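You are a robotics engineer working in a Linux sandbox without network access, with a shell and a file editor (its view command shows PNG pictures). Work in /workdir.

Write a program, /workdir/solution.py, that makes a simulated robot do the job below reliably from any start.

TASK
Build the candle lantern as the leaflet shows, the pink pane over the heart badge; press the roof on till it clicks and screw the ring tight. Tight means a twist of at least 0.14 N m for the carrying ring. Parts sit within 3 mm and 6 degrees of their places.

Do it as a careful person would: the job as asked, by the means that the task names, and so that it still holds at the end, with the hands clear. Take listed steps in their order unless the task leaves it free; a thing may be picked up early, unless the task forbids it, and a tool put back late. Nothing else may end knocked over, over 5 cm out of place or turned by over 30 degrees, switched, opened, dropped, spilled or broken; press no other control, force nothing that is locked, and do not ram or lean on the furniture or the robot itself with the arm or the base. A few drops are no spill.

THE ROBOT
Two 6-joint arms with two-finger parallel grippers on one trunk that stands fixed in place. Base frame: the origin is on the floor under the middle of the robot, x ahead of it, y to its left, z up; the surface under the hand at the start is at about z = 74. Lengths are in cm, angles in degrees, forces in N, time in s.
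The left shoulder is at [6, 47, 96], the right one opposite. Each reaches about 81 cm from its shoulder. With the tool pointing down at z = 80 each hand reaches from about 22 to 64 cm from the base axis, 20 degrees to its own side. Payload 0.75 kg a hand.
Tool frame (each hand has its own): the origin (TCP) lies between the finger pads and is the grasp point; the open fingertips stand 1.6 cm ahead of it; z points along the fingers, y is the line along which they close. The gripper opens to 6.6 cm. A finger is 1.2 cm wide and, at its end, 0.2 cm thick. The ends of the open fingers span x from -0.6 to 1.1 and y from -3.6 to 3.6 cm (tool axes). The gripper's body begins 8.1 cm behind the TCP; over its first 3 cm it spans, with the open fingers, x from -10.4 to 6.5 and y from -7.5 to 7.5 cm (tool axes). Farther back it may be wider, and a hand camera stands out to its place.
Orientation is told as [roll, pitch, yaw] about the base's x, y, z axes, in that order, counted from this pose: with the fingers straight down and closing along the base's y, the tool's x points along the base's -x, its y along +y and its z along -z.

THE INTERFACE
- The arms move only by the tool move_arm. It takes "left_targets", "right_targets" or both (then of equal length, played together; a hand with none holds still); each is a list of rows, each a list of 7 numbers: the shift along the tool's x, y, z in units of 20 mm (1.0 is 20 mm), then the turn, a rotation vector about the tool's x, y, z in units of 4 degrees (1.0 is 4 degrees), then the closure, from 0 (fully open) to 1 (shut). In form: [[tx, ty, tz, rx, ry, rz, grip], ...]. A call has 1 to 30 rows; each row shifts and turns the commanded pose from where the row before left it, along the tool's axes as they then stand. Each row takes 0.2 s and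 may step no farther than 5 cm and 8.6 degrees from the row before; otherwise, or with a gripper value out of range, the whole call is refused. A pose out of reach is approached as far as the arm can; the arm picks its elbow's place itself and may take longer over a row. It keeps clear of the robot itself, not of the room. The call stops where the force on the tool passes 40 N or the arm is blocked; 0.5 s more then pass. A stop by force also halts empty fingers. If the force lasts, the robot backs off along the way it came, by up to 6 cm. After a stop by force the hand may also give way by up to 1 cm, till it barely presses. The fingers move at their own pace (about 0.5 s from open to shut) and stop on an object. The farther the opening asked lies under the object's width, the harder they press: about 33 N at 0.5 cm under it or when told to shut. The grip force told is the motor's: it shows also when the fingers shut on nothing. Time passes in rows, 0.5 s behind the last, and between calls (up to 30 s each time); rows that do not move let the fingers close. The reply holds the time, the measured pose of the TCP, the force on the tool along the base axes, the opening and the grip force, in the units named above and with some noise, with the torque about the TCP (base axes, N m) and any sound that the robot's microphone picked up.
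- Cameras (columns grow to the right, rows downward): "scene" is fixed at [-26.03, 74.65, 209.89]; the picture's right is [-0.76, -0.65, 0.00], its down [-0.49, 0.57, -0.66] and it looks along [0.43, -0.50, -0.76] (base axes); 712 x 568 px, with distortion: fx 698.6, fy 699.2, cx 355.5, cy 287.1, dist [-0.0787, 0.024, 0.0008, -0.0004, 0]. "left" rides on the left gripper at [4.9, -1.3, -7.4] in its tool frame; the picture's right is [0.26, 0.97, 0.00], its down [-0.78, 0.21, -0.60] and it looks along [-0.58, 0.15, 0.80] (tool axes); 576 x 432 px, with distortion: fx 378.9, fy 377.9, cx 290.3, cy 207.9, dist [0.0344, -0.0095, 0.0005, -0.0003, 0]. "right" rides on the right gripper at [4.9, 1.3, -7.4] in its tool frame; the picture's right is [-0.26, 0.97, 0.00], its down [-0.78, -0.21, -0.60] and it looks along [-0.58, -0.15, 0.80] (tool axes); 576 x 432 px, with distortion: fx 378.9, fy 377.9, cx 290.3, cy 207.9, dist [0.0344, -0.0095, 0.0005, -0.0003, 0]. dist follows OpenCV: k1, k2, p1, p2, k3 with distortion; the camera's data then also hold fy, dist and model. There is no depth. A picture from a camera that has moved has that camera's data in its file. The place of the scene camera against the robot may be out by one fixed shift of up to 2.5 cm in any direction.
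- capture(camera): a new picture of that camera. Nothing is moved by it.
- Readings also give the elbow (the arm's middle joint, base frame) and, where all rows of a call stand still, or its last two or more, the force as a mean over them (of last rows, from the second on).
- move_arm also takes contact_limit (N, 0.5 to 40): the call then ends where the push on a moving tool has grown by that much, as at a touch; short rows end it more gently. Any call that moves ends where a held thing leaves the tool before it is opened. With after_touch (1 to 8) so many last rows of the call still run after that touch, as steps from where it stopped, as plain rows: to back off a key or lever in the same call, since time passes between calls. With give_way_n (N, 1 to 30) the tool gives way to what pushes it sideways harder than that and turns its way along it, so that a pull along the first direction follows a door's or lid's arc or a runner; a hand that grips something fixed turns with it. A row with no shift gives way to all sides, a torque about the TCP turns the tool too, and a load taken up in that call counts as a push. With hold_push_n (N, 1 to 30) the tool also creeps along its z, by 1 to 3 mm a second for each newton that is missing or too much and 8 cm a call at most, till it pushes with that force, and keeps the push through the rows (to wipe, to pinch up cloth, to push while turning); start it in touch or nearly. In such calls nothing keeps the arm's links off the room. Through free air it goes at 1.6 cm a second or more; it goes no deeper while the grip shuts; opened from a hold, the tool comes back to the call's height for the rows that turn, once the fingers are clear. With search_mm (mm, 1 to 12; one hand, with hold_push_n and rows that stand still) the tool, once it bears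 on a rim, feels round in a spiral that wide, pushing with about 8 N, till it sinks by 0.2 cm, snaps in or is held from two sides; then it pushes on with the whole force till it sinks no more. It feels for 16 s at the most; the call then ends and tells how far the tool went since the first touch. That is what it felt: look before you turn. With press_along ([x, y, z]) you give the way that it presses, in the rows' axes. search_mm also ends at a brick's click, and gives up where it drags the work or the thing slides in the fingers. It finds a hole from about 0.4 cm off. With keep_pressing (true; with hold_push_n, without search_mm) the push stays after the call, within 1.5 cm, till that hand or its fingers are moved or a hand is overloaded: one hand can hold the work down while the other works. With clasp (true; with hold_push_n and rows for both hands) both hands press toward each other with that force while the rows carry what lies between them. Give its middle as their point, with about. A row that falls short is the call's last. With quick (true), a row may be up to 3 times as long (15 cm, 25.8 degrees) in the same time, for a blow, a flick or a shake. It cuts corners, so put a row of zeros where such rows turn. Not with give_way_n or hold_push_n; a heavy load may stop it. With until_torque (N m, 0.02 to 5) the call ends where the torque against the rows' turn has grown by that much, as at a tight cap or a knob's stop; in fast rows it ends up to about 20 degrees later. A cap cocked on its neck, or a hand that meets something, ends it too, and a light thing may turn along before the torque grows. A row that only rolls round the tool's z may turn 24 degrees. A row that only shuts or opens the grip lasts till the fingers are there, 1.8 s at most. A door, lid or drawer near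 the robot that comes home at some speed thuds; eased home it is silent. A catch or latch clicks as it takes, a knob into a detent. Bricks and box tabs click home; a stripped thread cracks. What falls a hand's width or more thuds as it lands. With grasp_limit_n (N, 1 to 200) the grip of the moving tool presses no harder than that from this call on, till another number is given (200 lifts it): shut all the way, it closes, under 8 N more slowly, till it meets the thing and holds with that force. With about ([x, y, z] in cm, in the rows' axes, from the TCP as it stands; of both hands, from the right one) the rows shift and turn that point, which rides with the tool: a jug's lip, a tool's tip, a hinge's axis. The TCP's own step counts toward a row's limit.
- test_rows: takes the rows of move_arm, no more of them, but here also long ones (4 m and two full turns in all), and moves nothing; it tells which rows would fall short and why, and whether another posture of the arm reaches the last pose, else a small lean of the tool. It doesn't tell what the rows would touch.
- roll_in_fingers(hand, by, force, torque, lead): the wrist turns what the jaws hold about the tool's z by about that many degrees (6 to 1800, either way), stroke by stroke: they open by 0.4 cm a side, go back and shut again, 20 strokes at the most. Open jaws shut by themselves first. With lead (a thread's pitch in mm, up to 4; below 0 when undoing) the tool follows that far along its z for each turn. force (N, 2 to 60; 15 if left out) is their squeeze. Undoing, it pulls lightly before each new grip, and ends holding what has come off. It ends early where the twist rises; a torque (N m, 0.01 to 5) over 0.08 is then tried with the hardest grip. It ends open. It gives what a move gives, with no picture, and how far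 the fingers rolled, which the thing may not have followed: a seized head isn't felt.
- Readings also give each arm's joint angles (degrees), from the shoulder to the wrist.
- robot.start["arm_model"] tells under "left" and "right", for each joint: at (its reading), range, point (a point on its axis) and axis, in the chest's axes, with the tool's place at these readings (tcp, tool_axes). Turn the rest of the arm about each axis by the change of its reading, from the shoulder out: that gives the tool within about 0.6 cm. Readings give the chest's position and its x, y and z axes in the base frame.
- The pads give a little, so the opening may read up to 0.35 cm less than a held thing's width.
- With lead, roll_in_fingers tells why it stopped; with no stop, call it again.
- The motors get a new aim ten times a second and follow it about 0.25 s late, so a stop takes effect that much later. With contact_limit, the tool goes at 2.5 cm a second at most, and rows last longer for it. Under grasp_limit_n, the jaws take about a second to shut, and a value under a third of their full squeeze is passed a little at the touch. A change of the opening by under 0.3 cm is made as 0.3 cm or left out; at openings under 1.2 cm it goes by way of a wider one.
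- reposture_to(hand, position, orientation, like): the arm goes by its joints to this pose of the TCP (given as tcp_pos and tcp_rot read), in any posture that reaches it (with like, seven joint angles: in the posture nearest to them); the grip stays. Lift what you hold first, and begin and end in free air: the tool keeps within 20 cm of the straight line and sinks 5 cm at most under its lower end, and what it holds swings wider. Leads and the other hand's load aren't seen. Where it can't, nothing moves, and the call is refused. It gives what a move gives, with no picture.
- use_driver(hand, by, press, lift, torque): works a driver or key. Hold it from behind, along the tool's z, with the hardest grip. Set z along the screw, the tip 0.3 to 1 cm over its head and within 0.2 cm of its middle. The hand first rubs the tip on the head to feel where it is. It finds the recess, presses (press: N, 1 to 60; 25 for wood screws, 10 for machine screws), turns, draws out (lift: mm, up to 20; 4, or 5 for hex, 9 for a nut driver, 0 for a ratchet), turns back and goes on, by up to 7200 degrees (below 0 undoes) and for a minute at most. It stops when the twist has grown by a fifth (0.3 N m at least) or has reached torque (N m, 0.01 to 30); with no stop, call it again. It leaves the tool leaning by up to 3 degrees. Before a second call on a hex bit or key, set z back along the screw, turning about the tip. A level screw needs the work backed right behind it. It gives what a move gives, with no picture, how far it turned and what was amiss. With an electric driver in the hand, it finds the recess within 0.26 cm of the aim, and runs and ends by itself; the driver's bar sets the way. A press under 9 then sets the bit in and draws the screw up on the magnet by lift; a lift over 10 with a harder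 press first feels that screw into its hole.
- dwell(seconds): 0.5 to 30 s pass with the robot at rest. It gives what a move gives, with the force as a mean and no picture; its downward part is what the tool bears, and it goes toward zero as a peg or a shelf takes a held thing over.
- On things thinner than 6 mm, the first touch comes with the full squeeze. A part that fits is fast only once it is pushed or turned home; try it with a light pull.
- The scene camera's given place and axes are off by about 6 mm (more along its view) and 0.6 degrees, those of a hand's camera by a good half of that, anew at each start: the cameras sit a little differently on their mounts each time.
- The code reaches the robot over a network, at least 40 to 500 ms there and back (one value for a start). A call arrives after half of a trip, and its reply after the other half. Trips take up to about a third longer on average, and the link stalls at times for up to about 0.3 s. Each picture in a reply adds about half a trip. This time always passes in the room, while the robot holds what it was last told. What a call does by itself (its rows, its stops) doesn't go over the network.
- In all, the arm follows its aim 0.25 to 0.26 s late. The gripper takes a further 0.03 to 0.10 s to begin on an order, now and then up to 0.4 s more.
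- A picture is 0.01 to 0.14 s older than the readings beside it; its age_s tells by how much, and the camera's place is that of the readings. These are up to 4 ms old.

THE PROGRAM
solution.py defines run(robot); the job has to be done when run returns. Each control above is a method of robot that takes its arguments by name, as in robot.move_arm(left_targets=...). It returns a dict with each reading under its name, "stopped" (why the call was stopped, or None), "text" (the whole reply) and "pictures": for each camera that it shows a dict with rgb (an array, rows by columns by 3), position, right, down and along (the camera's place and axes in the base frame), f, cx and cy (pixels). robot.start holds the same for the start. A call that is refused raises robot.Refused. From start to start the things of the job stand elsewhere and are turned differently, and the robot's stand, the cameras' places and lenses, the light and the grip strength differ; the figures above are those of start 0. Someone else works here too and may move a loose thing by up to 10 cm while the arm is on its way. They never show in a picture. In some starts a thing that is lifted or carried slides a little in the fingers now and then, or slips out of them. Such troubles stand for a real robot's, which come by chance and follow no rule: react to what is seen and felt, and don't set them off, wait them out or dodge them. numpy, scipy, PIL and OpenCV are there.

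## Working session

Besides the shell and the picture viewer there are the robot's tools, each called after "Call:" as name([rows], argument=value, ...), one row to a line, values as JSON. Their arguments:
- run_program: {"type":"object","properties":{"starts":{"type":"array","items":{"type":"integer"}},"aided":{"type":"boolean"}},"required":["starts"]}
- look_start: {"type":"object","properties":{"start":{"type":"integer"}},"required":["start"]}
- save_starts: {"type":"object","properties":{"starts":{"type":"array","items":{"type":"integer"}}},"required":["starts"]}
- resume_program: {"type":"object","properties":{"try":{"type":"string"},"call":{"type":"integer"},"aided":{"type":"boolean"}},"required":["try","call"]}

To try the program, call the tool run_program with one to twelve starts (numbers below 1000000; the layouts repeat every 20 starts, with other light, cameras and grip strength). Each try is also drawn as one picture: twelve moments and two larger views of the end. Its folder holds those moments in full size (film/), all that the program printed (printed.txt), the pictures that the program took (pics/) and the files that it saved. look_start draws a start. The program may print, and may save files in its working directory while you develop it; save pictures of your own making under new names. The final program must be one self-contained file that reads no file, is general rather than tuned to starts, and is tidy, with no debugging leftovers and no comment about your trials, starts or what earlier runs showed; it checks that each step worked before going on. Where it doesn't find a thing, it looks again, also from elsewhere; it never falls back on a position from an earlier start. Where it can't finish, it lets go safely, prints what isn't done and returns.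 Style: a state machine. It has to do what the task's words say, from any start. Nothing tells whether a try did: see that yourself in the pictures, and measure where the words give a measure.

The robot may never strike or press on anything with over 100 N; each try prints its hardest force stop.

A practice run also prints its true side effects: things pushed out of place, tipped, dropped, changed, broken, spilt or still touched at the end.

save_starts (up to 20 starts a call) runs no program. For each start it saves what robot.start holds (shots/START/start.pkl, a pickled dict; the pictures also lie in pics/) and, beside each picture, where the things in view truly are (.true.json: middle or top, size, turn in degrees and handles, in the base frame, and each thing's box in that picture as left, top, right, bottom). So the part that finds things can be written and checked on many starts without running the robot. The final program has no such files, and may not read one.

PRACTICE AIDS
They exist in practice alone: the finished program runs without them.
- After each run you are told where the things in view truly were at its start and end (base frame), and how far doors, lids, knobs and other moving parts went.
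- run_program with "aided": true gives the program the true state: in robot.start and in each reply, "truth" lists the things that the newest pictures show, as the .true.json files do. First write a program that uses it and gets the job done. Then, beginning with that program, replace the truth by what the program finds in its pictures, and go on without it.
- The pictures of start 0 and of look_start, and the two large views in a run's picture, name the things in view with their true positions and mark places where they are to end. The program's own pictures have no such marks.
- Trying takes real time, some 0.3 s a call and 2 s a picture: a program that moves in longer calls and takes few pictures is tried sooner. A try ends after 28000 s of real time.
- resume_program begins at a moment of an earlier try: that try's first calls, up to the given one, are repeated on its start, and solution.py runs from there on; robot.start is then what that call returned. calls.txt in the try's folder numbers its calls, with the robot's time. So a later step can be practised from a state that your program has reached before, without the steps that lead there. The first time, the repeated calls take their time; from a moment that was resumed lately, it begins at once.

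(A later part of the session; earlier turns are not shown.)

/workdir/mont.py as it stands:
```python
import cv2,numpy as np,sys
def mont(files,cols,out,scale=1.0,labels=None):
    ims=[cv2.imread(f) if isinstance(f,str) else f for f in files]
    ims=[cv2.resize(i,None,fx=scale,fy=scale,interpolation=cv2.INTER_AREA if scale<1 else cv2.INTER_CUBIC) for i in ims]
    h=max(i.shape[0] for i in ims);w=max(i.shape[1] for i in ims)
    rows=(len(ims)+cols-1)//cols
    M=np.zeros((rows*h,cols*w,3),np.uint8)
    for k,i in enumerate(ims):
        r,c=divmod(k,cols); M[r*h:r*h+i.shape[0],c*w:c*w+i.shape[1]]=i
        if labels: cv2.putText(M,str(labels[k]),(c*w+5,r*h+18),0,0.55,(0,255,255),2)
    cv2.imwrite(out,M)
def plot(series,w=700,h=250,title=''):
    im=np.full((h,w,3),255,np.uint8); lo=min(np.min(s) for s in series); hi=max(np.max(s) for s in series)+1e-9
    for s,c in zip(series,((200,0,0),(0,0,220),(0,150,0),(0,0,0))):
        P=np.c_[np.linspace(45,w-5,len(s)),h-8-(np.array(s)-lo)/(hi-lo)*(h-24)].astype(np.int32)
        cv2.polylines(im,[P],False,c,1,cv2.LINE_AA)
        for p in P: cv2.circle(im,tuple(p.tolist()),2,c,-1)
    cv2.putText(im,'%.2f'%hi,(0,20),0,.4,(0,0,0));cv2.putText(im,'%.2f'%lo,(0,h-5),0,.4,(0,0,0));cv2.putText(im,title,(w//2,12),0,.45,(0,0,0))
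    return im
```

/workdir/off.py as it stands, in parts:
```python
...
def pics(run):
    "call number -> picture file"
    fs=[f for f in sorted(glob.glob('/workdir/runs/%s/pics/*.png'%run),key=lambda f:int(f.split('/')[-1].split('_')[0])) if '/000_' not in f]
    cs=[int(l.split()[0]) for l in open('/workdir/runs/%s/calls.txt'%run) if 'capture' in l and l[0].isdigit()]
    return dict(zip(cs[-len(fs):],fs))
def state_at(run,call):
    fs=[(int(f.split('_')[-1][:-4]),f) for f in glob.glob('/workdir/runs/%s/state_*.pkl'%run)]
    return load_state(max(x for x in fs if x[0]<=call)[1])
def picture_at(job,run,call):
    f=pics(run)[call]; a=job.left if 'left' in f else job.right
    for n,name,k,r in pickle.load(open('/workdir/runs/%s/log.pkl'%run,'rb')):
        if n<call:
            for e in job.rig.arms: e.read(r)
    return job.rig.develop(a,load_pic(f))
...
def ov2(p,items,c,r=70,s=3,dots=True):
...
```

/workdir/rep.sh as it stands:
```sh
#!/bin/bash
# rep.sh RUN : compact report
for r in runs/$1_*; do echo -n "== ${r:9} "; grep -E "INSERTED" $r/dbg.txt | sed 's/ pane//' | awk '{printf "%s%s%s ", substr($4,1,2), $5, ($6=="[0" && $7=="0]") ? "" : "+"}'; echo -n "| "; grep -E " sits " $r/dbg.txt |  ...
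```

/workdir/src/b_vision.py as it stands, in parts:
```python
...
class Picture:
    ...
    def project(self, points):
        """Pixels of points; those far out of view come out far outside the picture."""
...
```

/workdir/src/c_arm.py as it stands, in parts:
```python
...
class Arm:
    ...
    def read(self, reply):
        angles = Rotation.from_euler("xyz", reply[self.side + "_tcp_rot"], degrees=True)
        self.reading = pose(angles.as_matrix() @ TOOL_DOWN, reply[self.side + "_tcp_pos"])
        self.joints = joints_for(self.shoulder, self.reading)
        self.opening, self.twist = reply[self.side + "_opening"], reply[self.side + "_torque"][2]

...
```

```bash
cd /workdir && ./rep.sh 032; grep -n "" runs/032_start148/dbg.txt | sed -n '/push 2/,$p' | cut -c1-220 | tail -90
```

```text
== start100 ca0 pi0 ye0 bl0 gr0+ ro0 ri0 | sit 0.1 0.38 push 30 turn 1435 8x 0.43 
== start104 ca0 pi0+ ye0 bl2+ gr0 ro0+ ri0 | sit 0.1 0.50 push 26 turn 1441 3x 0.61 
== start106 ca0 pi0+ ye0 bl0 gr0+ ro0 ri0 | sit 0.1 0.54 push 30 turn 1436 9x 0.60 117 heart badge is not in sight;
== start107 ca0 pi0 ye0 bl1 gr0 ro0 ri0 | sit  0.25 push 30 turn 1433 19x 0.45 
== start108 ca0 pi0 ye0 bl0 gr0+ ro0 ri0 | sit 0.1 0.60 push 26 turn 1434 9x 0.61 
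== start112 ca0 pi0 ye0 bl0+ gr0 ro1 ri0 | sit 0.1 0.42 push 30 turn 1435 8x 0.58 
== start113 ca0 pi0+ ye0+ bl0 gr0 ro0 ri0 | sit 0.1 0.39 push 26 turn 1460 3x 0.43 43 frame is not where it was;79 view failed;
== start118 ca0 pi0 ye0 bl0 gr0 ro0 ri0 | sit 0.1 0.37 push 30 turn 1436 14x 0.43 41 frame is no longer where it was;120 candle has slipped out of the fingers;
== start124 ca0 pi0+ ye0+ bl0 gr0 ro0 ri0 | sit  0.39 push 26 turn 1435 10x 0.60 71 candle is no longer where it was;
== start128 ca0 pi0 ye0 bl0 gr0 ro0 ri0 | sit 0.1 0.56 push 30 turn 1438 19x 0.51 367 ring lies where the hand cannot take it;426 right arm was stopped: right hand out of reach, approach;452 right arm was stopped: right hand out of reach, approach;
== start138 ca0 pi0 ye0 bl0 gr0 ro0 ri0 | sit 0.1 0.42 push 30 turn 1435 13x 0.55 
== start148 ca0 pi0 ye0 bl0 gr0 ro0 | sit 0.1 0.36 push 30 0x  85 candle has slipped out of the fingers;390 ring lies where the hand cannot take it;420 ring has slipped out of the fingers;441 ring lies where the hand cannot take it;460 ring lies where the hand cannot take it;521 ring is no longer where it was;593 ring lies where the hand cannot take it;640 ring lies where the hand cannot take it;
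292:451 1055s sight right (270 0.82) 0.29 True
293:453 1059s sight right (249 0.78) 1.83 True
294:455 1065s sight right (190 0.62) 3.44 True
295:456 1070s == STATE fetch_part
296:460 1078s inspect ring 2 (0.46 71 <18.58 -27.34 75.25 y-131.2 t101.7>)
297:460 1078s == STATE shift_ring
298:460 1078s chosen ring 13.79 <38.75 -24.58 77.04 y90.0 t156.0> <28.37 1.11 93.23 y-167.6 t102.0> 3.45
299:460 1078s chosen ring 8.24 <39.04 -24.51 77.04 y120.0 t156.0> <28.37 1.11 93.23 y-167.6 t102.0> 3.45
300:460 1078s chosen ring 11.23 <39.76 -24.58 76.78 y-30.0 t156.0> <28.50 1.14 93.86 y12.4 t102.0> 3.45
301:460 1078s chosen ring 7.19 <39.92 -24.00 76.78 y0.0 t156.0> <28.50 1.14 93.86 y12.4 t102.0> 3.45
302:460 1078s chosen ring 8.20 <39.76 -23.42 76.78 y30.0 t156.0> <28.50 1.14 93.86 y12.4 t102.0> 3.45
303:460 1078s chosen ring 11.86 <39.33 -22.99 76.78 y60.0 t156.0> <28.50 1.14 93.86 y12.4 t102.0> 3.45
304:460 1078s chosen ring 6.10 <38.75 -23.00 76.91 y90.0 t168.0> <29.99 0.62 93.67 y132.4 t90.0> 3.45
305:460 1078s chosen ring 10.82 <38.43 -23.51 77.04 y-60.0 t156.2> <28.37 1.14 93.24 y-147.9 t101.5> 3.45
306:460 1078s chosen ring 6.40 <37.74 -23.42 76.78 y150.0 t156.0> <28.50 1.14 93.86 y12.4 t102.0> 3.45
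307:460 1078s chosen ring 25.54 <38.56 -24.14 76.99 y180.0 t176.7> <29.82 0.59 92.86 y-34.6 t78.5> 3.45
308:460 1078s SETBACK the ring lies where the hand cannot take it
309:460 1078s == STATE recover
310:461 1088s == STATE check_frame
311:463 1092s sight left (239 0.72) 0.90 True
312:465 1095s sight left (243 0.80) 1.39 True
313:467 1102s sight left None 1.39 False
314:470 1111s sight right (253 0.76) 0.93 True
315:472 1114s sight right (231 0.75) 1.50 True
316:474 1120s sight right (167 0.54) 1.21 True
317:475 1125s == STATE fetch_part
318:479 1132s inspect ring 2 None
319:485 1148s inspect ring 2 None
320:491 1162s inspect ring 2 None
321:497 1176s inspect ring 2 None
322:505 1194s inspect ring 2 None
323:512 1217s inspect ring 2 None
324:518 1233s inspect ring 2 (0.44 64 <18.14 -26.86 74.59 y100.1 t5.7>)
325:518 1233s chosen ring 47.08 <19.16 -28.21 78.76 y63.5 t122.2> <28.47 0.20 94.81 y-15.4 t119.5> 0.60
326:521 1243s last look ring None
327:521 1243s SETBACK the ring is no longer where it was
328:521 1243s == STATE recover
329:524 1250s == STATE check_frame
330:526 1254s sight left (249 0.73) 0.83 True
331:528 1257s sight left (244 0.82) 1.14 True
332:530 1263s sight left None 1.14 False
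333:533 1272s sight right (255 0.73) 0.54 True
334:535 1276s sight right (230 0.73) 2.68 True
335:537 1282s sight right (153 0.50) 2.16 True
336:538 1287s == STATE fetch_part
337:542 1294s inspect ring 2 None
338:554 1322s inspect ring 2 None
339:560 1338s inspect ring 2 None
340:567 1360s inspect ring 2 None
341:573 1377s inspect ring 2 None
342:585 1404s inspect ring 2 None
343:593 1424s inspect ring 2 (0.54 101 <18.60 -27.32 75.24 y-128.7 t101.7>)
344:593 1424s == STATE shift_ring
345:593 1424s chosen ring 10.83 <38.75 -24.95 76.94 y90.0 t134.0> <29.56 0.41 93.62 y-77.6 t124.0> 3.45
346:593 1424s chosen ring 3.85 <39.04 -24.51 77.04 y120.0 t156.0> <28.37 1.13 93.23 y-167.6 t102.0> 3.45
347:593 1424s chosen ring 4.89 <39.76 -24.58 76.78 y-30.0 t156.0> <28.50 1.16 93.86 y12.4 t102.0> 3.45
348:593 1424s chosen ring 8.33 <39.92 -24.00 76.78 y0.0 t156.0> <28.50 1.16 93.86 y12.4 t102.0> 3.45
349:593 1424s chosen ring 14.05 <39.65 -23.58 76.91 y46.0 t168.0> <30.05 0.71 93.66 y148.4 t90.0> 3.45
350:593 1424s chosen ring 9.33 <39.25 -23.13 76.91 y60.0 t168.0> <29.99 0.65 93.67 y132.4 t90.0> 3.45
351:593 1424s chosen ring 9.32 <38.61 -22.85 76.79 y90.0 t156.2> <28.47 1.30 93.84 y-7.3 t101.5> 3.45
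352:593 1424s chosen ring 10.02 <38.46 -23.49 77.04 y-60.0 t156.0> <28.37 1.13 93.23 y-167.6 t102.0> 3.45
353:593 1424s chosen ring 11.37 <37.74 -23.42 76.78 y150.0 t156.0> <28.50 1.16 93.86 y12.4 t102.0> 3.45
354:593 1424s chosen ring 20.16 <38.58 -24.00 77.00 y0.0 t180.0> <29.93 0.71 92.84 y-47.6 t78.0> 3.45
355:593 1424s SETBACK the ring lies where the hand cannot take it
356:593 1424s == STATE recover
357:594 1435s == STATE check_frame
358:596 1439s sight left (240 0.72) 0.58 True
359:598 1443s sight left (234 0.79) 1.46 True
360:600 1449s sight left (207 0.66) 0.74 True
361:603 1457s sight right (232 0.70) 0.47 True
362:605 1461s sight right (241 0.77) 1.65 True
363:607 1467s sight right None 1.65 False
364:608 1472s == STATE fetch_part
365:612 1480s inspect ring 2 None
366:626 1514s inspect ring 2 None
367:633 1537s inspect ring 2 None
368:640 1556s inspect ring 2 (0.66 134 <18.49 -27.25 75.00 y-134.9 t102.9>)
369:640 1556s == STATE shift_ring
370:640 1556s chosen ring 10.48 <38.75 -25.30 76.64 y-90.0 t145.0> <28.61 1.19 94.02 y12.5 t113.0> 3.45
371:640 1556s chosen ring 6.45 <39.04 -24.51 77.04 y120.0 t156.0> <28.37 1.13 93.23 y-167.5 t102.0> 3.45
372:640 1556s chosen ring 5.79 <39.76 -24.58 76.78 y-30.0 t156.0> <28.50 1.16 93.86 y12.5 t102.0> 3.45
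373:640 1556s chosen ring 9.00 <39.92 -24.00 76.78 y0.0 t156.0> <28.50 1.16 93.86 y12.5 t102.0> 3.45
374:640 1556s chosen ring 6.99 <39.76 -23.42 76.78 y30.0 t156.0> <28.50 1.16 93.86 y12.5 t102.0> 3.45
375:640 1556s chosen ring 7.78 <39.25 -23.13 76.91 y60.0 t168.0> <29.98 0.65 93.67 y132.5 t90.0> 3.45
376:640 1556s chosen ring 12.50 <38.75 -22.83 76.78 y90.0 t156.0> <28.50 1.16 93.86 y12.5 t102.0> 3.45
377:640 1556s chosen ring 9.63 <38.46 -23.49 77.04 y-60.0 t156.0> <28.37 1.13 93.23 y-167.5 t102.0> 3.45
378:640 1556s chosen ring 11.88 <38.43 -23.81 77.04 y-30.0 t168.0> <29.98 0.65 93.03 y-47.5 t90.0> 3.45
379:640 1556s chosen ring 25.32 <37.45 -24.00 76.64 y-180.0 t145.0> <28.61 1.19 94.02 y12.5 t113.0> 3.45
380:640 1556s SETBACK the ring lies where the hand cannot take it
381:640 1556s == STATE finish
```

```bash
cd /workdir && cat off.py dev_main.py lg.sh sub.py
```

```text
import glob,pickle,time,re,ast,sys
from mont import mont
for f in sorted(glob.glob('/workdir/src/[a-z]_*.py')): exec(compile(open(f).read(),f,'exec'))
exec(open('/workdir/dev_main.py').read().split('run_job')[0])
def debug(*a): pass
NM={'lantern frame':'frame','lantern roof':'roof','carrying ring':'ring','cream lantern candle':'candle','lantern leaflet':'leaflet'}
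def layouts():
    out={}
    for l in open('/workdir/t1.txt'):
        if l.startswith('---'): cur=out[int(l.split()[1])]={}
        else:
            m=re.match(r'\s*([a-z ]+) (\[.*?\]) (\[.*?\]) (\S+) (\S+) (\[.*?\])',l)
            if m: cur[NM.get(m[1],m[1])]=[ast.literal_eval(m[k]) for k in range(2,7)]
    return out
def job_for(s):
    class R: start=pickle.load(open(f'/workdir/shots/{s}/start.pkl','rb'))
    job=Job(R)
    for a in job.rig.arms: a.joints=job.rig.rest(a,0.)
    for n,(c,size,yaw,tilt,ft) in layouts()[s].items():
        if n in job.things:
            t=job.things[n]; T=turn(Z,yaw)@turn(X,tilt); t.place=shift(*(c-apply(T,t.body.middle)))@T
            if n=='leaflet': t.place=upright(*c[:2],74,yaw)@shift(y=-9.65)
    return job
def load_snap(f):
    d,items,places=pickle.load(open(f,'rb')); p=Picture.__new__(Picture); p.__dict__.update(d); p.maps={}; p.passers=[]
    th=make_things()
    for n,T in places.items(): th[n].place=T
    return p,th,dict(items)
def load_state(f):
    S=pickle.load(open(f,'rb'))
    class R: start=S['start']
    job=Job(R); restore(job,S); return job
def load_pic(f):
    import json
    d=json.load(open(f[:-4]+'.json')); d['rgb']=cv2.imread(f)[...,::-1].copy(); return d
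import dv
draw,crop=dv.draw,dv.crop
def pics(run):
    "call number -> picture file"
    fs=[f for f in sorted(glob.glob('/workdir/runs/%s/pics/*.png'%run),key=lambda f:int(f.split('/')[-1].split('_')[0])) if '/000_' not in f]
    cs=[int(l.split()[0]) for l in open('/workdir/runs/%s/calls.txt'%run) if 'capture' in l and l[0].isdigit()]
    return dict(zip(cs[-len(fs):],fs))
def state_at(run,call):
    fs=[(int(f.split('_')[-1][:-4]),f) for f in glob.glob('/workdir/runs/%s/state_*.pkl'%run)]
    return load_state(max(x for x in fs if x[0]<=call)[1])
def picture_at(job,run,call):
    f=pics(run)[call]; a=job.left if 'left' in f else job.right
    for n,name,k,r in pickle.load(open('/workdir/runs/%s/log.pkl'%run,'rb')):
        if n<call:
            for e in job.rig.arms: e.read(r)
    return job.rig.develop(a,load_pic(f))
def up(p,s=1,g=.8):
    im=cv2.resize(p.raw[::-1,::-1,::-1],None,fx=s,fy=s,interpolation=cv2.INTER_AREA if s<1 else cv2.INTER_CUBIC); return np.clip((im/255.)**g*260,0,255).astype(np.uint8)
def ov(p,items,c,r=70,s=3):
    im=cv2.resize(p.raw[...,::-1],None,fx=s,fy=s,interpolation=cv2.INTER_CUBIC); im=np.clip((im/255.)**.75*265,0,255).astype(np.uint8)
    for th,T in items:
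        if T is None: continue
        P,O,_=outline(th.shape,apply(inv(T),p.eye),3/380)
        for u in p.project(apply(T,P)):
            if np.abs(u).max()<3000: cv2.circle(im,tuple(np.round((u+.5)*s-.5).astype(int).tolist()),1,(0,0,255) if th.name=='ring' else (255,255,0),-1)
    u=np.clip(p.project(c),r,np.array([576,432])-r).astype(int)
    return im[(u[1]-r)*s:(u[1]+r)*s,(u[0]-r)*s:(u[0]+r)*s][::-1,::-1]
def ov2(p,items,c,r=70,s=3,dots=True):
    im=cv2.resize(p.raw[...,::-1],None,fx=s,fy=s,interpolation=cv2.INTER_CUBIC); im=np.clip((im/255.)**.65*265,0,255).astype(np.uint8)
    for k,(th,T) in enumerate(items):
        if T is None or not dots: continue
        P,O,_=outline(th.shape,apply(inv(T),p.eye),3/380)
        for u in p.project(apply(T,P)):
            if np.abs(u).max()<3000: cv2.circle(im,tuple(np.round((u+.5)*s-.5).astype(int).tolist()),1,((0,0,255),(255,255,0))[k%2],-1)
    u=np.clip(p.project(c),r,np.array([576,432])-r).astype(int)
    return im[(u[1]-r)*s:(u[1]+r)*s,(u[0]-r)*s:(u[0]+r)*s][::-1,::-1]


import pickle, os, time, traceback
np.set_printoptions(precision=2, suppress=True, linewidth=200)
LOG = []
class Counted:
    def __init__(self, robot):
        self._r, self.calls, self.t, self.truth = robot, 0, 0.0, {}
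        self.start, self.Refused = robot.start, robot.Refused
    def __getattr__(self, name):
        f = getattr(self._r, name)
        def call(**k):
            self.calls += 1
            r = f(**k)
            self.t = r.get('time_s', self.t)
            if name != 'capture': LOG.append((self.calls, name, k, {q: v for q, v in r.items() if q != 'pictures'}))
            for t in r.get('truth', []): self.truth[t['name']] = t
            if r.get('stopped') or any('sound' in q or 'heard' in q or 'reach' in q for q in r): debug('REPLY', name, r.get('stopped'), {q: v for q, v in r.items() if 'sound' in q or 'heard' in q or 'reach' in q})
            if name == 'capture' and KEEP: pickle.dump(r['pictures'], open('cap_%03d.pkl' % self.calls, 'wb'))
            return r
        return call
def fmt(v):
    if isinstance(v, np.ndarray) and v.shape == (4, 4): return '<%.2f %.2f %.2f y%.1f t%.1f>' % (*v[:3, 3], yaw_of(v), tilt_of(v))
    if isinstance(v, np.ndarray): return '[' + ' '.join('%.1f' % x if abs(x) > 1e-9 else '0' for x in v.ravel()) + ']'
    if isinstance(v, (float, np.floating)): return '%.2f' % v
    if isinstance(v, (tuple, list)): return '(' + ' '.join(map(fmt, v)) + ')'
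    return str(v)
def debug(*a):
    with open('dbg.txt', 'a') as f: f.write('%d %.0fs ' % (ROBOT.calls, ROBOT.t) + ' '.join(map(fmt, a)) + '\n')
def snap(tag, p, items):
    s = 1.5
    im = cv2.resize(p.raw[..., ::-1], None, fx=s, fy=s, interpolation=cv2.INTER_CUBIC); im = np.clip((im / 255.) ** .75 * 265, 0, 255).astype(np.uint8)
    for th, T in items:
        P, O, _ = outline(th.shape, apply(inv(T), p.eye), 5 / 380)
        for u in p.project(apply(T, P)):
            if np.abs(u).max() < 3000: cv2.circle(im, tuple(np.round(((u + .5) * s - .5) * 16).astype(int).tolist()), 9, (0, 0, 255) if p.shows(u) else (255, 100, 0), -1, cv2.LINE_AA, 4)
    k = 0
    while os.path.exists('s%03d%s_%s.jpg' % (ROBOT.calls, 'abcdefghij'[k], tag)): k += 1
    name = 's%03d%s_%s' % (ROBOT.calls, 'abcdefghij'[k], tag)
    cv2.imwrite(name + '.jpg', im[::-1, ::-1], [1, 88])
    pickle.dump(({q: v for q, v in p.__dict__.items() if q not in ('arm', 'maps', 'passers')}, [(t.name, T) for t, T in items], {n: t.place for n, t in JOB.things.items()}), open(name + '.pkl', 'wb'))
def plain(o):
    def enc(v):
        if isinstance(v, Thing): return ('T', v.name)
        if isinstance(v, Grasp): return ('G', v.__dict__)
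        return v
    ok = lambda v: isinstance(v, (np.ndarray, float, int, str, Thing, Grasp, np.floating)) or v is None or (isinstance(v, list) and all(isinstance(x, (np.ndarray, str, float)) for x in v))
    return {k: enc(v) for k, v in o.__dict__.items() if ok(v)}
def parts(job): return dict(job=job, rig=job.rig, left=job.left, right=job.right, eyes=job.eyes, cal=job.eyes.calibration, hands=job.hands)
def checkpoint(job, state):
    if state.__name__ == 'pick_step': return
    debug('== STATE', state.__name__)
    S = {k: plain(o) for k, o in parts(job).items()}
    S['things'] = {n: (t.place, t.holder and t.holder.name, t.done) for n, t in job.things.items()}; S['state'] = state.__name__; S['calls'] = ROBOT.calls
    S['start'] = {k: v for k, v in ROBOT.start.items()}
    if ROBOT.calls: pickle.dump(S, open('state_%d.pkl' % ROBOT.calls, 'wb'))
def restore(job, S):
    for k, o in parts(job).items():
        for a, v in S[k].items():
            if isinstance(v, tuple) and v[0] == 'T': v = job.things[v[1]]
            elif isinstance(v, tuple) and v[0] == 'G': g = Grasp(None, 0, 0); g.__dict__.update(v[1]); v = g
            setattr(o, a, v)
    for n, (p, f, *d) in S['things'].items():
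        job.things[n].place = p
        if isinstance(f, str): job.things[n].fit_to(job.things[f], p)
        job.things[n].done = d[0] if d else isinstance(f, str)
def resume(job, state):
    global JOB; JOB = job
    if not RESUME: return state
    restore(job, SAVED)
    return getattr(job, RESUME_STATE or SAVED['state'])
run_job = run
def run(robot):
    global ROBOT, SAVED
    ROBOT = Counted(robot)
    if RESUME:
        f = RESUME
        if 'auto' in f:
            import glob
            def near(f):
                S = pickle.load(open(f, 'rb'))
                return np.abs(S['left']['reading'][:3, 3] - robot.start['left_tcp_pos']).sum() + np.abs(S['right']['reading'][:3, 3] - robot.start['right_tcp_pos']).sum() + np.abs(np.subtract(S['start']['chest position'], robot.start['chest position'])).sum()
            f = min(glob.glob('/workdir/auto/*.pkl'), key=near); print(f, near(f))
        SAVED = pickle.load(open(f, 'rb')); ROBOT.start = SAVED['start']; ROBOT.calls = SAVED['calls']
    try: run_job(ROBOT)
    except Exception:
        debug(traceback.format_exc()); print(traceback.format_exc()[-200:])
    pickle.dump(LOG, open('log.pkl', 'wb'))
    print('calls', ROBOT.calls, 't %.0f' % ROBOT.t)
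#!/bin/bash
# lg.sh run [from-call] [to-call]
grep -v "^ \|^Trace\|^$" runs/$1/dbg.txt | awk -v a=${2:-0} -v b=${3:-99999} '($1+0>=a && $1+0<=b) || $1 ~ /^</' | cut -c1-${W:-170}
def sub(f,a,b,c=1):
    import glob
    f=glob.glob('/workdir/src/%s_*.py'%f)[0]
    s=open(f).read(); assert a in s,(f,a); open(f,'w').write(s.replace(a,b,c))
def cut(f,a,b,new):
    "replace from a up to (not including) b"
    import glob
    f=glob.glob('/workdir/src/%s_*.py'%f)[0]
    s=open(f).read(); i=s.index(a); j=s.index(b,i+1) if b else len(s); open(f,'w').write(s[:i]+new+s[j:])
```

```bash
cd /workdir && ./lg.sh 032_start148 370 452 | grep -v "sight \|gauge" | cut -c1-150; echo; ./lg.sh 032_start128 345 520 | grep -v "sight \|gauge\|chosen ring.*3.45$" | cut -c1-190; echo; ./lg.sh 032_start108 340 440 | grep -v "sight \|gauge" | cut -c1-150 | head -40
```

```text
370 842s sink 0.30 0.46
371 843s sink -0.05 0.23
371 843s sunk [0.0 0.1 -5.2] True
371 843s INSERTED roof 0 [0 0]
372 845s push 14.00 [0.0 -0.0 -0.1]
373 847s push 21.00 [0.0 -0.0 -0.1]
374 849s push 26.00 [0.0 -0.0 -0.1]
375 851s REPLY move_arm None {'heard': 'snap'}
375 851s push 30.00 [0.1 0.1 -0.2]
380 864s == STATE check_part
385 875s == STATE fetch_part
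390 886s inspect ring 2 (0.54 127 <20.26 -26.82 74.94 y157.3 t87.0>)
390 886s == STATE shift_ring
390 886s chosen ring 19.96 <38.75 -25.30 76.64 y-90.0 t145.0> <28.59 1.13 94.02 y12.5 t113.0> 3.45
390 886s chosen ring 15.05 <39.33 -25.01 76.78 y-60.0 t156.0> <28.48 1.11 93.86 y12.5 t102.0> 3.45
390 886s chosen ring 15.11 <39.26 -24.29 77.04 y150.0 t156.0> <28.35 1.08 93.23 y-167.5 t102.0> 3.45
390 886s chosen ring 16.93 <39.92 -24.00 76.78 y0.0 t156.0> <28.48 1.11 93.86 y12.5 t102.0> 3.45
390 886s chosen ring 18.06 <39.62 -23.50 76.91 y30.0 t168.0> <29.97 0.60 93.67 y132.5 t90.0> 3.45
390 886s chosen ring 17.61 <39.33 -22.99 76.78 y60.0 t156.0> <28.48 1.11 93.86 y12.5 t102.0> 3.45
390 886s chosen ring 15.60 <38.75 -22.83 76.78 y90.0 t156.0> <28.48 1.11 93.86 y12.5 t102.0> 3.45
390 886s chosen ring 15.05 <38.17 -22.99 76.78 y120.0 t156.0> <28.48 1.11 93.86 y12.5 t102.0> 3.45
390 886s chosen ring 16.74 <38.24 -23.71 77.04 y-30.0 t156.0> <28.35 1.08 93.23 y-167.5 t102.0> 3.45
390 886s chosen ring 29.77 <38.38 -24.00 77.04 y0.0 t168.0> <29.97 0.60 93.03 y-47.5 t90.0> 3.45
390 886s SETBACK the ring lies where the hand cannot take it
390 886s == STATE recover
391 895s == STATE check_frame
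405 934s == STATE fetch_part
410 945s inspect ring 2 (0.57 121 <20.26 -26.86 74.84 y157.2 t86.3>)
410 945s == STATE shift_ring
410 945s chosen ring 17.00 <38.75 -25.39 76.48 y-90.0 t134.0> <28.74 1.23 94.15 y12.3 t124.0> 3.45
410 945s chosen ring 12.78 <39.04 -24.51 77.04 y120.0 t156.0> <28.37 1.14 93.23 y-167.7 t102.0> 3.45
410 945s chosen ring 11.27 <39.76 -24.58 76.78 y-30.0 t156.0> <28.50 1.17 93.86 y12.3 t102.0> 3.45
410 945s chosen ring 14.80 <39.75 -24.00 76.91 y0.0 t168.0> <29.98 0.66 93.67 y132.3 t90.0> 3.45
410 945s chosen ring 14.82 <39.76 -23.42 76.78 y30.0 t156.0> <28.50 1.17 93.86 y12.3 t102.0> 3.45
410 945s chosen ring 13.87 <39.33 -22.99 76.78 y60.0 t156.0> <28.50 1.17 93.86 y12.3 t102.0> 3.45
410 945s chosen ring 12.93 <38.75 -22.83 76.78 y90.0 t156.0> <28.50 1.17 93.86 y12.3 t102.0> 3.45
410 945s chosen ring 13.86 <38.17 -22.99 76.78 y120.0 t156.0> <28.50 1.17 93.86 y12.3 t102.0> 3.45
410 945s chosen ring 14.47 <38.24 -23.71 77.04 y-30.0 t156.0> <28.37 1.14 93.23 y-167.7 t102.0> 3.45
410 945s chosen ring 28.13 <38.38 -24.00 77.04 y0.0 t168.0> <29.98 0.66 93.03 y-47.7 t90.0> 3.45
410 945s chosen ring 79.12 <20.16 -24.62 75.97 y173.8 t150.1> <39.22 -24.50 76.89 y140.6 t119.3> 4.45
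413 954s last look ring (0.81 101 [-1.1 0.8 -0.4 -0.2 0.3 -0.3])
418 964s closed 4.52 4.45
418 964s took [-0.1 0.9 2.9 0.3 0.0 0.1]
419 966s REPLY move_arm stopped in row 7 (right hand): the held thing left the tool; the commanded pose is now the measured one {}
420 967s SETBACK the ring has slipped out of the fingers
420 967s == STATE recover
423 976s == STATE check_frame
437 1015s == STATE fetch_part
441 1023s inspect ring 2 (0.45 40 <18.46 -27.47 75.48 y-134.4 t105.1>)
441 1023s == STATE shift_ring
441 1023s chosen ring 13.48 <38.75 -24.58 77.04 y90.0 t156.0> <28.39 1.14 93.23 y-167.6 t102.0> 3.45
441 1023s chosen ring 10.33 <39.14 -24.67 77.01 y120.0 t145.0> <28.38 1.14 93.43 y-167.6 t113.0> 3.45
441 1023s chosen ring 15.79 <39.26 -24.29 77.04 y150.0 t156.0> <28.39 1.14 93.23 y-167.6 t102.0> 3.45
441 1023s chosen ring 12.20 <39.92 -24.00 76.78 y0.0 t156.0> <28.52 1.17 93.86 y12.4 t102.0> 3.45
441 1023s chosen ring 10.76 <39.62 -23.50 76.91 y30.0 t168.0> <30.00 0.66 93.67 y132.4 t90.0> 3.45
441 1023s chosen ring 12.92 <39.25 -23.13 76.91 y60.0 t168.0> <30.00 0.66 93.67 y132.4 t90.0> 3.45
441 1023s chosen ring 11.06 <38.75 -22.83 76.78 y90.0 t156.0> <28.52 1.17 93.86 y12.4 t102.0> 3.45
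441 1023s chosen ring 16.42 <38.25 -23.13 76.91 y120.0 t168.0> <30.00 0.66 93.67 y132.4 t90.0> 3.45
441 1023s chosen ring 13.65 <37.93 -23.52 76.94 y-30.0 t134.0> <29.57 0.41 93.62 y-77.6 t124.0> 3.45
441 1023s chosen ring 24.20 <37.75 -24.00 76.91 y-180.0 t168.0> <30.00 0.66 93.67 y132.4 t90.0> 3.45
441 1023s SETBACK the ring lies where the hand cannot take it
441 1023s == STATE recover
442 1032s == STATE check_frame

348 859s == STATE fetch_part
352 868s inspect ring 2 None
367 911s inspect ring 2 (0.59 126 <19.86 -27.03 74.97 y155.9 t87.0>)
367 911s == STATE shift_ring
367 911s SETBACK the ring lies where the hand cannot take it
367 911s == STATE recover
368 922s == STATE check_frame
382 962s == STATE fetch_part
386 971s inspect ring 2 None
392 988s inspect ring 2 None
398 1004s inspect ring 2 None
404 1020s inspect ring 2 None
410 1038s REPLY move_arm None {'right hand out of reach, approached as far as the arm can': "row 16 (row 16: the arm would meet the robot's body; short by 0.5 cm and 3.0 
411 1040s REPLY move_arm None {'right hand out of reach, approached as far as the arm can': "row 1 (row 1: the arm would meet the robot's body; short by 0.9 cm and 4.0 de
414 1045s inspect ring 2 None
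421 1064s inspect ring 2 (0.57 132 <19.99 -26.97 75.05 y156.1 t88.3>)
421 1064s == STATE shift_ring
421 1064s chosen ring 47.03 <19.59 -24.73 76.12 y173.2 t166.6> <38.69 -24.45 77.03 y118.5 t133.8> 4.45
424 1074s last look ring (0.89 177 [-2.0 -1.8 -1.3 0.0 0.3 -0.3])
426 1078s REPLY move_arm None {'right hand out of reach, approached as far as the arm can': "row 3 (row 3: the arm would meet the robot's body; short by 0.5 cm and 0.0 de
426 1078s SETBACK the right arm was stopped: right hand out of reach, approached as far as the arm can
426 1078s == STATE recover
428 1086s == STATE check_frame
442 1127s == STATE fetch_part
446 1137s inspect ring 2 (0.53 113 <19.98 -26.89 74.90 y154.6 t88.8>)
446 1137s == STATE shift_ring
446 1137s chosen ring 52.27 <19.64 -24.63 75.94 y176.1 t166.8> <38.69 -24.45 77.03 y118.5 t133.8> 4.45
450 1149s last look ring (0.79 166 [-4.1 -2.7 -2.4 0.8 0.8 -0.2])
452 1154s REPLY move_arm None {'right hand out of reach, approached as far as the arm can': "row 3 (row 3: the arm would meet the robot's body; short by 0.7 cm and 0.0 de
452 1154s SETBACK the right arm was stopped: right hand out of reach, approached as far as the arm can
452 1154s == STATE recover
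454 1161s == STATE check_frame
468 1202s == STATE fetch_part
473 1215s inspect ring 2 (0.55 120 <19.83 -26.88 74.80 y154.9 t86.3>)
473 1215s == STATE shift_ring
473 1215s chosen ring 39.72 <19.52 -24.67 75.95 y156.2 t165.7> <38.69 -24.45 77.03 y118.5 t133.8> 4.45
476 1225s last look ring (0.87 181 [-2.6 -2.6 -1.6 0.5 0.3 -0.6])
481 1236s closed 4.55 4.45
481 1236s took [0.1 -0.8 3.0 0.0 -0.1 -0.0]
482 1238s lifted -3.34
487 1251s == STATE fetch_part
492 1263s inspect ring 2 (0.91 298 <36.38 -24.55 76.59 y99.8 t100.7>)
495 1271s last look ring (0.94 228 [0.9 0.3 -0.2 -0.0 0.2 -0.1])
499 1279s closed 3.45 3.45
499 1279s took [0.5 0.2 3.6 0.2 -0.1 -0.2]
500 1281s lifted 2.03
500 1281s == STATE fit_ring
510 1304s hover [0.2 -0.6 2.9]
511 1306s sink 0.30 0.44
512 1308s sink -0.00 0.32
512 1308s sunk [0.5 0.2 -4.8] True
512 1308s INSERTED ring 0 [0 0]
517 1315s on the stud [0.5 -0.0 3.9]

340 770s hover [-0.0 -0.9 2.1]
341 772s sink 0.30 0.37
342 774s sink -0.05 0.25
342 774s sunk [0.4 -0.9 -5.0] True
342 774s INSERTED roof 0 [0 0]
343 776s push 14.00 [0.0 0.0 -0.0]
344 778s push 21.00 [0.0 0.0 -0.1]
345 780s REPLY move_arm None {'heard': 'snap'}
345 780s push 26.00 [0.0 0.0 -0.2]
350 790s == STATE check_part
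355 802s == STATE fetch_part
360 813s inspect ring 2 (0.56 123 <19.84 -26.83 74.89 y156.2 t86.7>)
360 813s == STATE shift_ring
360 813s chosen ring 20.00 <38.50 -25.30 76.64 y-90.0 t145.0> <28.83 1.32 94.02 y11.8 t113.0> 3.45
360 813s chosen ring 15.01 <39.08 -25.01 76.78 y-60.0 t156.0> <28.72 1.30 93.86 y11.8 t102.0> 3.45
360 813s chosen ring 15.05 <39.01 -24.29 77.04 y150.0 t156.0> <28.59 1.27 93.23 y-168.2 t102.0> 3.45
360 813s chosen ring 16.84 <39.67 -24.00 76.78 y0.0 t156.0> <28.72 1.30 93.86 y11.8 t102.0> 3.45
360 813s chosen ring 18.31 <39.37 -23.50 76.91 y30.0 t168.0> <28.63 1.28 93.67 y11.8 t90.0> 3.45
360 813s chosen ring 17.54 <39.08 -22.99 76.78 y60.0 t156.0> <28.72 1.30 93.86 y11.8 t102.0> 3.45
360 813s chosen ring 15.56 <38.50 -22.83 76.78 y90.0 t156.0> <28.72 1.30 93.86 y11.8 t102.0> 3.45
360 813s chosen ring 15.01 <37.92 -22.99 76.78 y120.0 t156.0> <28.72 1.30 93.86 y11.8 t102.0> 3.45
360 813s chosen ring 16.61 <37.99 -23.71 77.04 y-30.0 t156.0> <28.59 1.27 93.23 y-168.2 t102.0> 3.45
360 813s chosen ring 30.09 <38.13 -24.00 77.04 y0.0 t168.0> <30.19 0.76 93.03 y-48.2 t90.0> 3.45
360 813s chosen ring 51.05 <19.50 -24.62 76.02 y161.1 t165.2> <38.69 -24.45 77.03 y118.5 t133.8> 4.45
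363 822s last look ring (0.85 158 [-1.9 -1.0 -1.1 0.1 0.0 -0.4])
368 831s closed 4.52 4.45
368 831s took [0.5 0.4 1.3 0.1 -0.2 -0.2]
369 834s lifted -1.88
374 845s == STATE fetch_part
379 857s inspect ring 2 (0.87 284 <36.42 -24.16 76.70 y95.0 t101.0>)
379 857s chosen ring 18.28 <39.83 -24.19 76.91 y-21.5 t156.6> <29.95 0.70 93.86 y116.8 t102.0> 3.45
382 865s last look ring (0.97 222 [1.1 -0.3 -0.4 -0.0 0.6 -0.3])
387 874s closed 3.47 3.45
387 874s took [1.6 0.6 3.5 0.4 -0.5 -0.0]
388 876s lifted 0.88
388 876s == STATE fit_ring
399 900s hover [-0.2 -0.5 1.7]
400 902s sink 0.30 0.39
401 904s sink -0.00 0.39
401 904s sunk [0.3 0.6 -4.1] True
```

View /workdir/runs/032_start148/film.png

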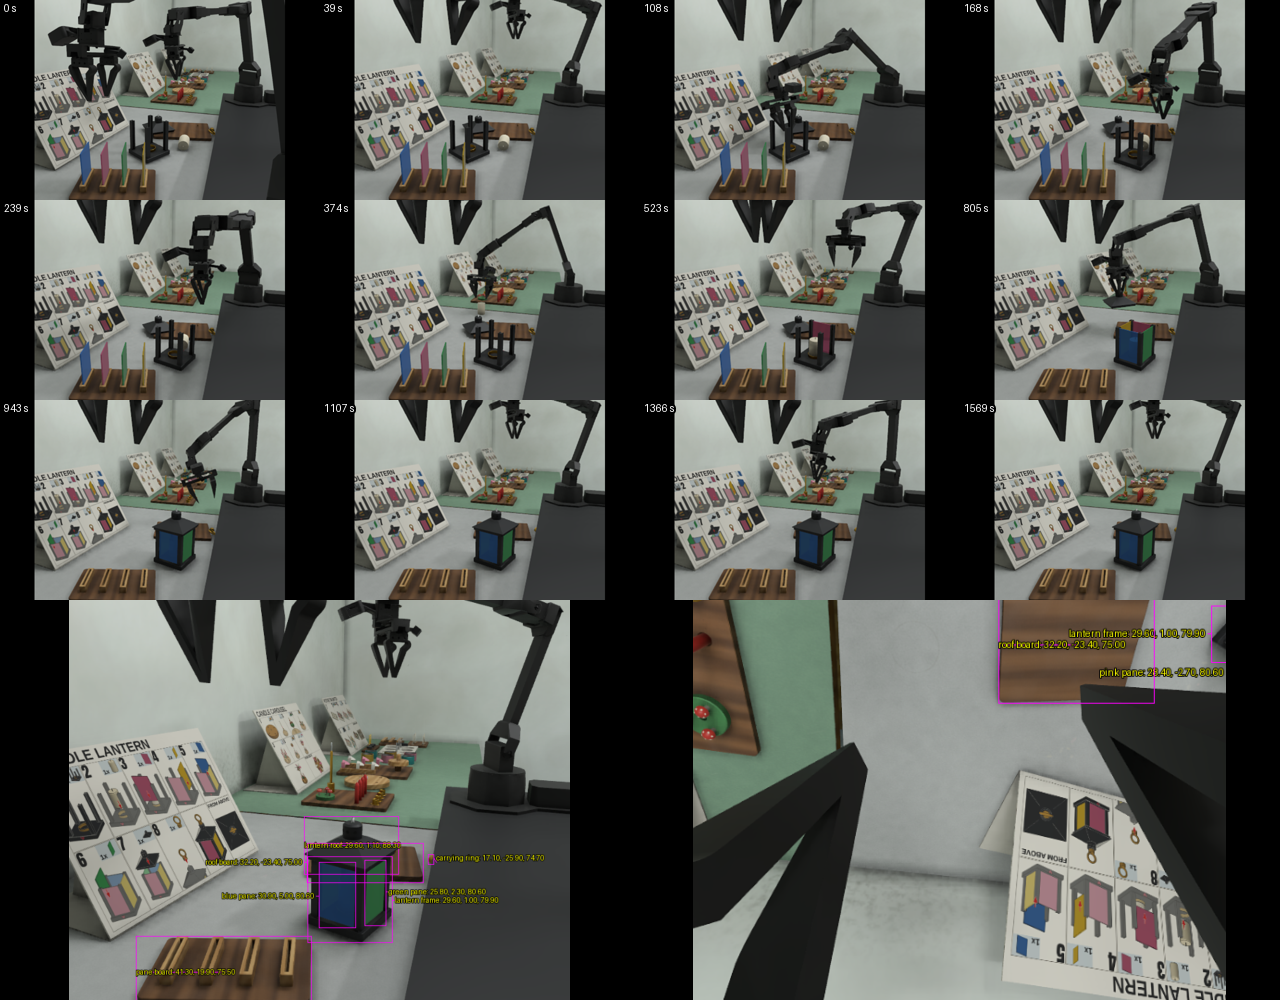

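```bash
cd /workdir && cat > p3.py <<'E'
exec(open('off.py').read())
ims=[]
for run,calls in (('032_start148',[477,479,483,485,540,542,610,612]),('032_start128',[350,352,384,386])):
    P=pics(run); print(run,[c for c in P if c>calls[0]-3][:40])
    for c in calls:
        c=min((k for k in P if k>=c)); job=state_at(run,c); p=picture_at(job,run,c)
        ctr=np.array([17.1,-25.9,74.7]) if '148' in run else np.array([20,-24.9,75.])
        im=ov2(p,[],ctr,r=80,s=2).copy(); cv2.putText(im,str(c),(5,20),0,.6,(0,0,255),2); ims.append(im)
cv2.imwrite('v/a.png',np.vstack([np.hstack(ims[k:k+4]) for k in (0,4,8)]))
E
python p3.py
```

```text
032_start148 [477, 479, 481, 483, 485, 487, 489, 491, 493, 495, 497, 499, 501, 503, 505, 508, 510, 512, 514, 516, 518, 521, 526, 528, 530, 533, 535, 537, 540, 542, 544, 546, 548, 550, 552, 554, 556, 558, 560, 563]
032_start128 [350, 352, 354, 356, 358, 360, 362, 364, 367, 370, 372, 374, 377, 379, 381, 384, 386, 388, 390, 392, 394, 396, 398, 400, 402, 404, 406, 408, 414, 416, 418, 421, 424, 430, 432, 434, 437, 439, 441, 444]
```

View /workdir/v/a.png

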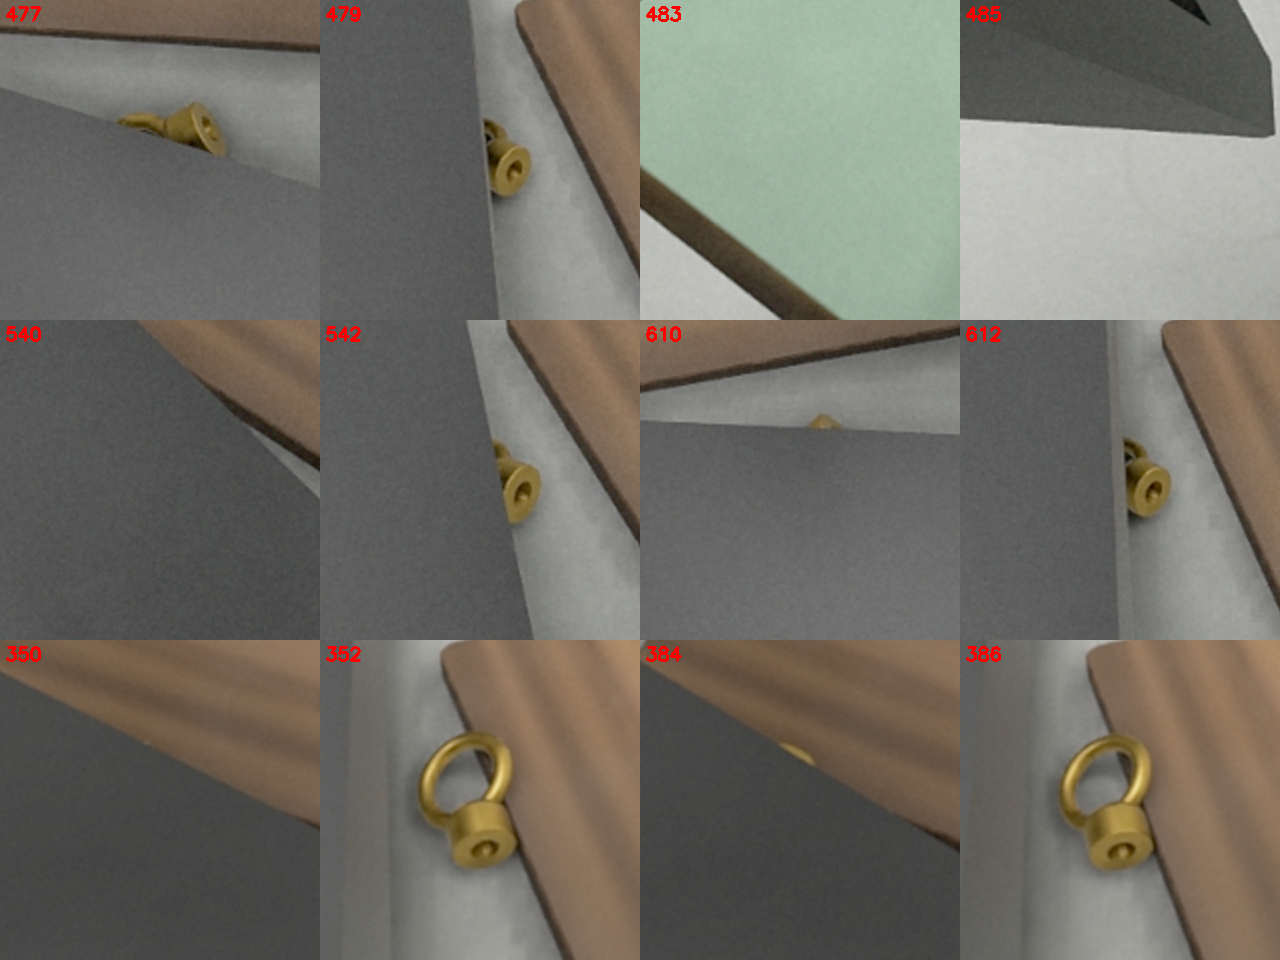

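```bash
cd /workdir && cat > p3.py <<'E'
exec(open('off.py').read())
ims=[]
for run,calls in (('032_start148',[477,479,540,612]),('032_start128',[350,352])):
    P=pics(run)
    for c in calls:
        job=state_at(run,c); p=picture_at(job,run,c); print(c,p.eye)
        im=np.clip((p.raw[...,::-1]/255.)**.6*265,0,255).astype(np.uint8).copy()
        ys=np.arange(-50,0,.7)
        for (x,z,col) in ((16,83,(0,0,255)),(17.2,84.3,(0,255,0)),(16,74,(255,0,0))):
            for u in p.project(np.column_stack([ys*0+x,ys,ys*0+z])):
                if np.abs(u).max()<3000: cv2.circle(im,tuple(np.round(u).astype(int).tolist()),1,col,-1)
        im=im[::-1,::-1].copy(); cv2.putText(im,str(c),(5,20),0,.6,(0,0,255),2); ims.append(im)
cv2.imwrite('v/a.png',cv2.resize(np.vstack([np.hstack(ims[k:k+3]) for k in (0,3)]),None,fx=.85,fy=.85))
E
python p3.py
```

```text
477 [ 17.02 -33.09  99.22]
479 [ 17.87 -45.89  98.79]
540 [ 11.22 -36.02  99.88]
612 [ 18.63 -45.86  98.65]
350 [  9.91 -29.66  98.37]
352 [ 19.15 -41.03  94.49]
```

View /workdir/v/a.png

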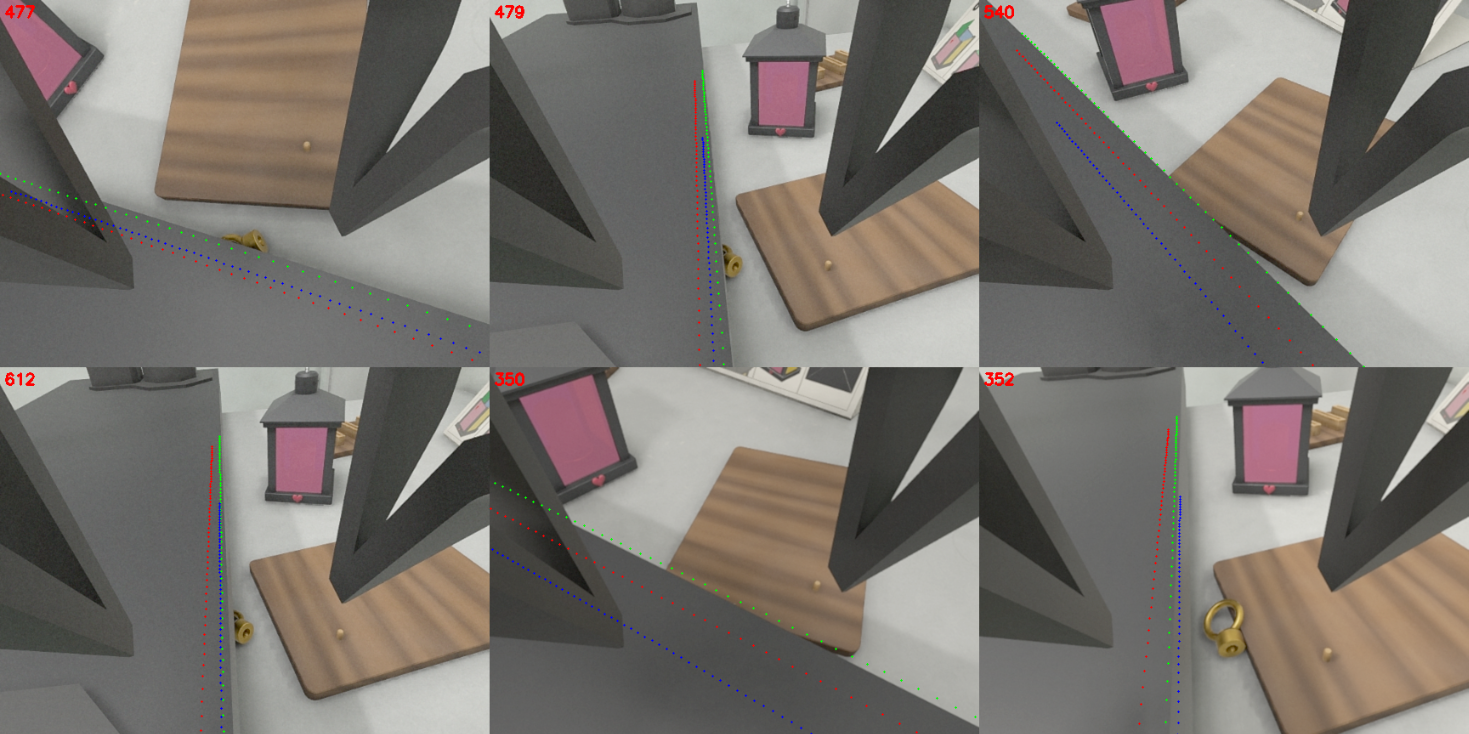

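```bash
cd /workdir && cat probe4.py | head -50; grep -h "out of reach" runs/032_start128/dbg.txt | cut -c1-400
```

```text
def run(robot):
    import re,pickle
    rig=Rig(robot,{}); arm=rig.right; rig.park(rig.left); rig.park(arm); out=[]
    for yaw,lean,bank in((0,0,0),(90,0,0),(170,0,0),(45,0,0),(0,45,0),(90,45,0),(170,-40,0),(90,0,30),(90,-20,-20)):
      ori=hand_down(yaw,lean,bank)
      for kind,v in(('x',76),('x',80),('z',10),('z',18)):
        cur=arm.command; rows=[]
        G=[shift(x,-18,v)@ori for x in np.linspace(36,10,30)] if kind=='x' else [shift(v,-18,z)@ori for z in np.linspace(98,76,30)]
        for g in G:
            st=inv(cur)@g; cur=g
            rows.append([*(st[:3,3]/2).tolist(),*(np.degrees(rotvec(st))/4).tolist(),0.])
        t=robot.test_rows(right_targets=rows)['text']
        m=re.search(r"row (\d+): the arm would meet the robot",t)
        if m and int(m[1])>1: out.append((yaw,lean,bank,kind,v,G[int(m[1])-1]))
    pickle.dump((out,arm.shoulder),open('b.pkl','wb')); print(len(out))
410 1038s REPLY move_arm None {'right hand out of reach, approached as far as the arm can': "row 16 (row 16: the arm would meet the robot's body; short by 0.5 cm and 3.0 degrees)"}
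411 1040s REPLY move_arm None {'right hand out of reach, approached as far as the arm can': "row 1 (row 1: the arm would meet the robot's body; short by 0.9 cm and 4.0 degrees)"}
426 1078s REPLY move_arm None {'right hand out of reach, approached as far as the arm can': "row 3 (row 3: the arm would meet the robot's body; short by 0.5 cm and 0.0 degrees)"}
426 1078s SETBACK the right arm was stopped: right hand out of reach, approached as far as the arm can
452 1154s REPLY move_arm None {'right hand out of reach, approached as far as the arm can': "row 3 (row 3: the arm would meet the robot's body; short by 0.7 cm and 0.0 degrees)"}
452 1154s SETBACK the right arm was stopped: right hand out of reach, approached as far as the arm can
```

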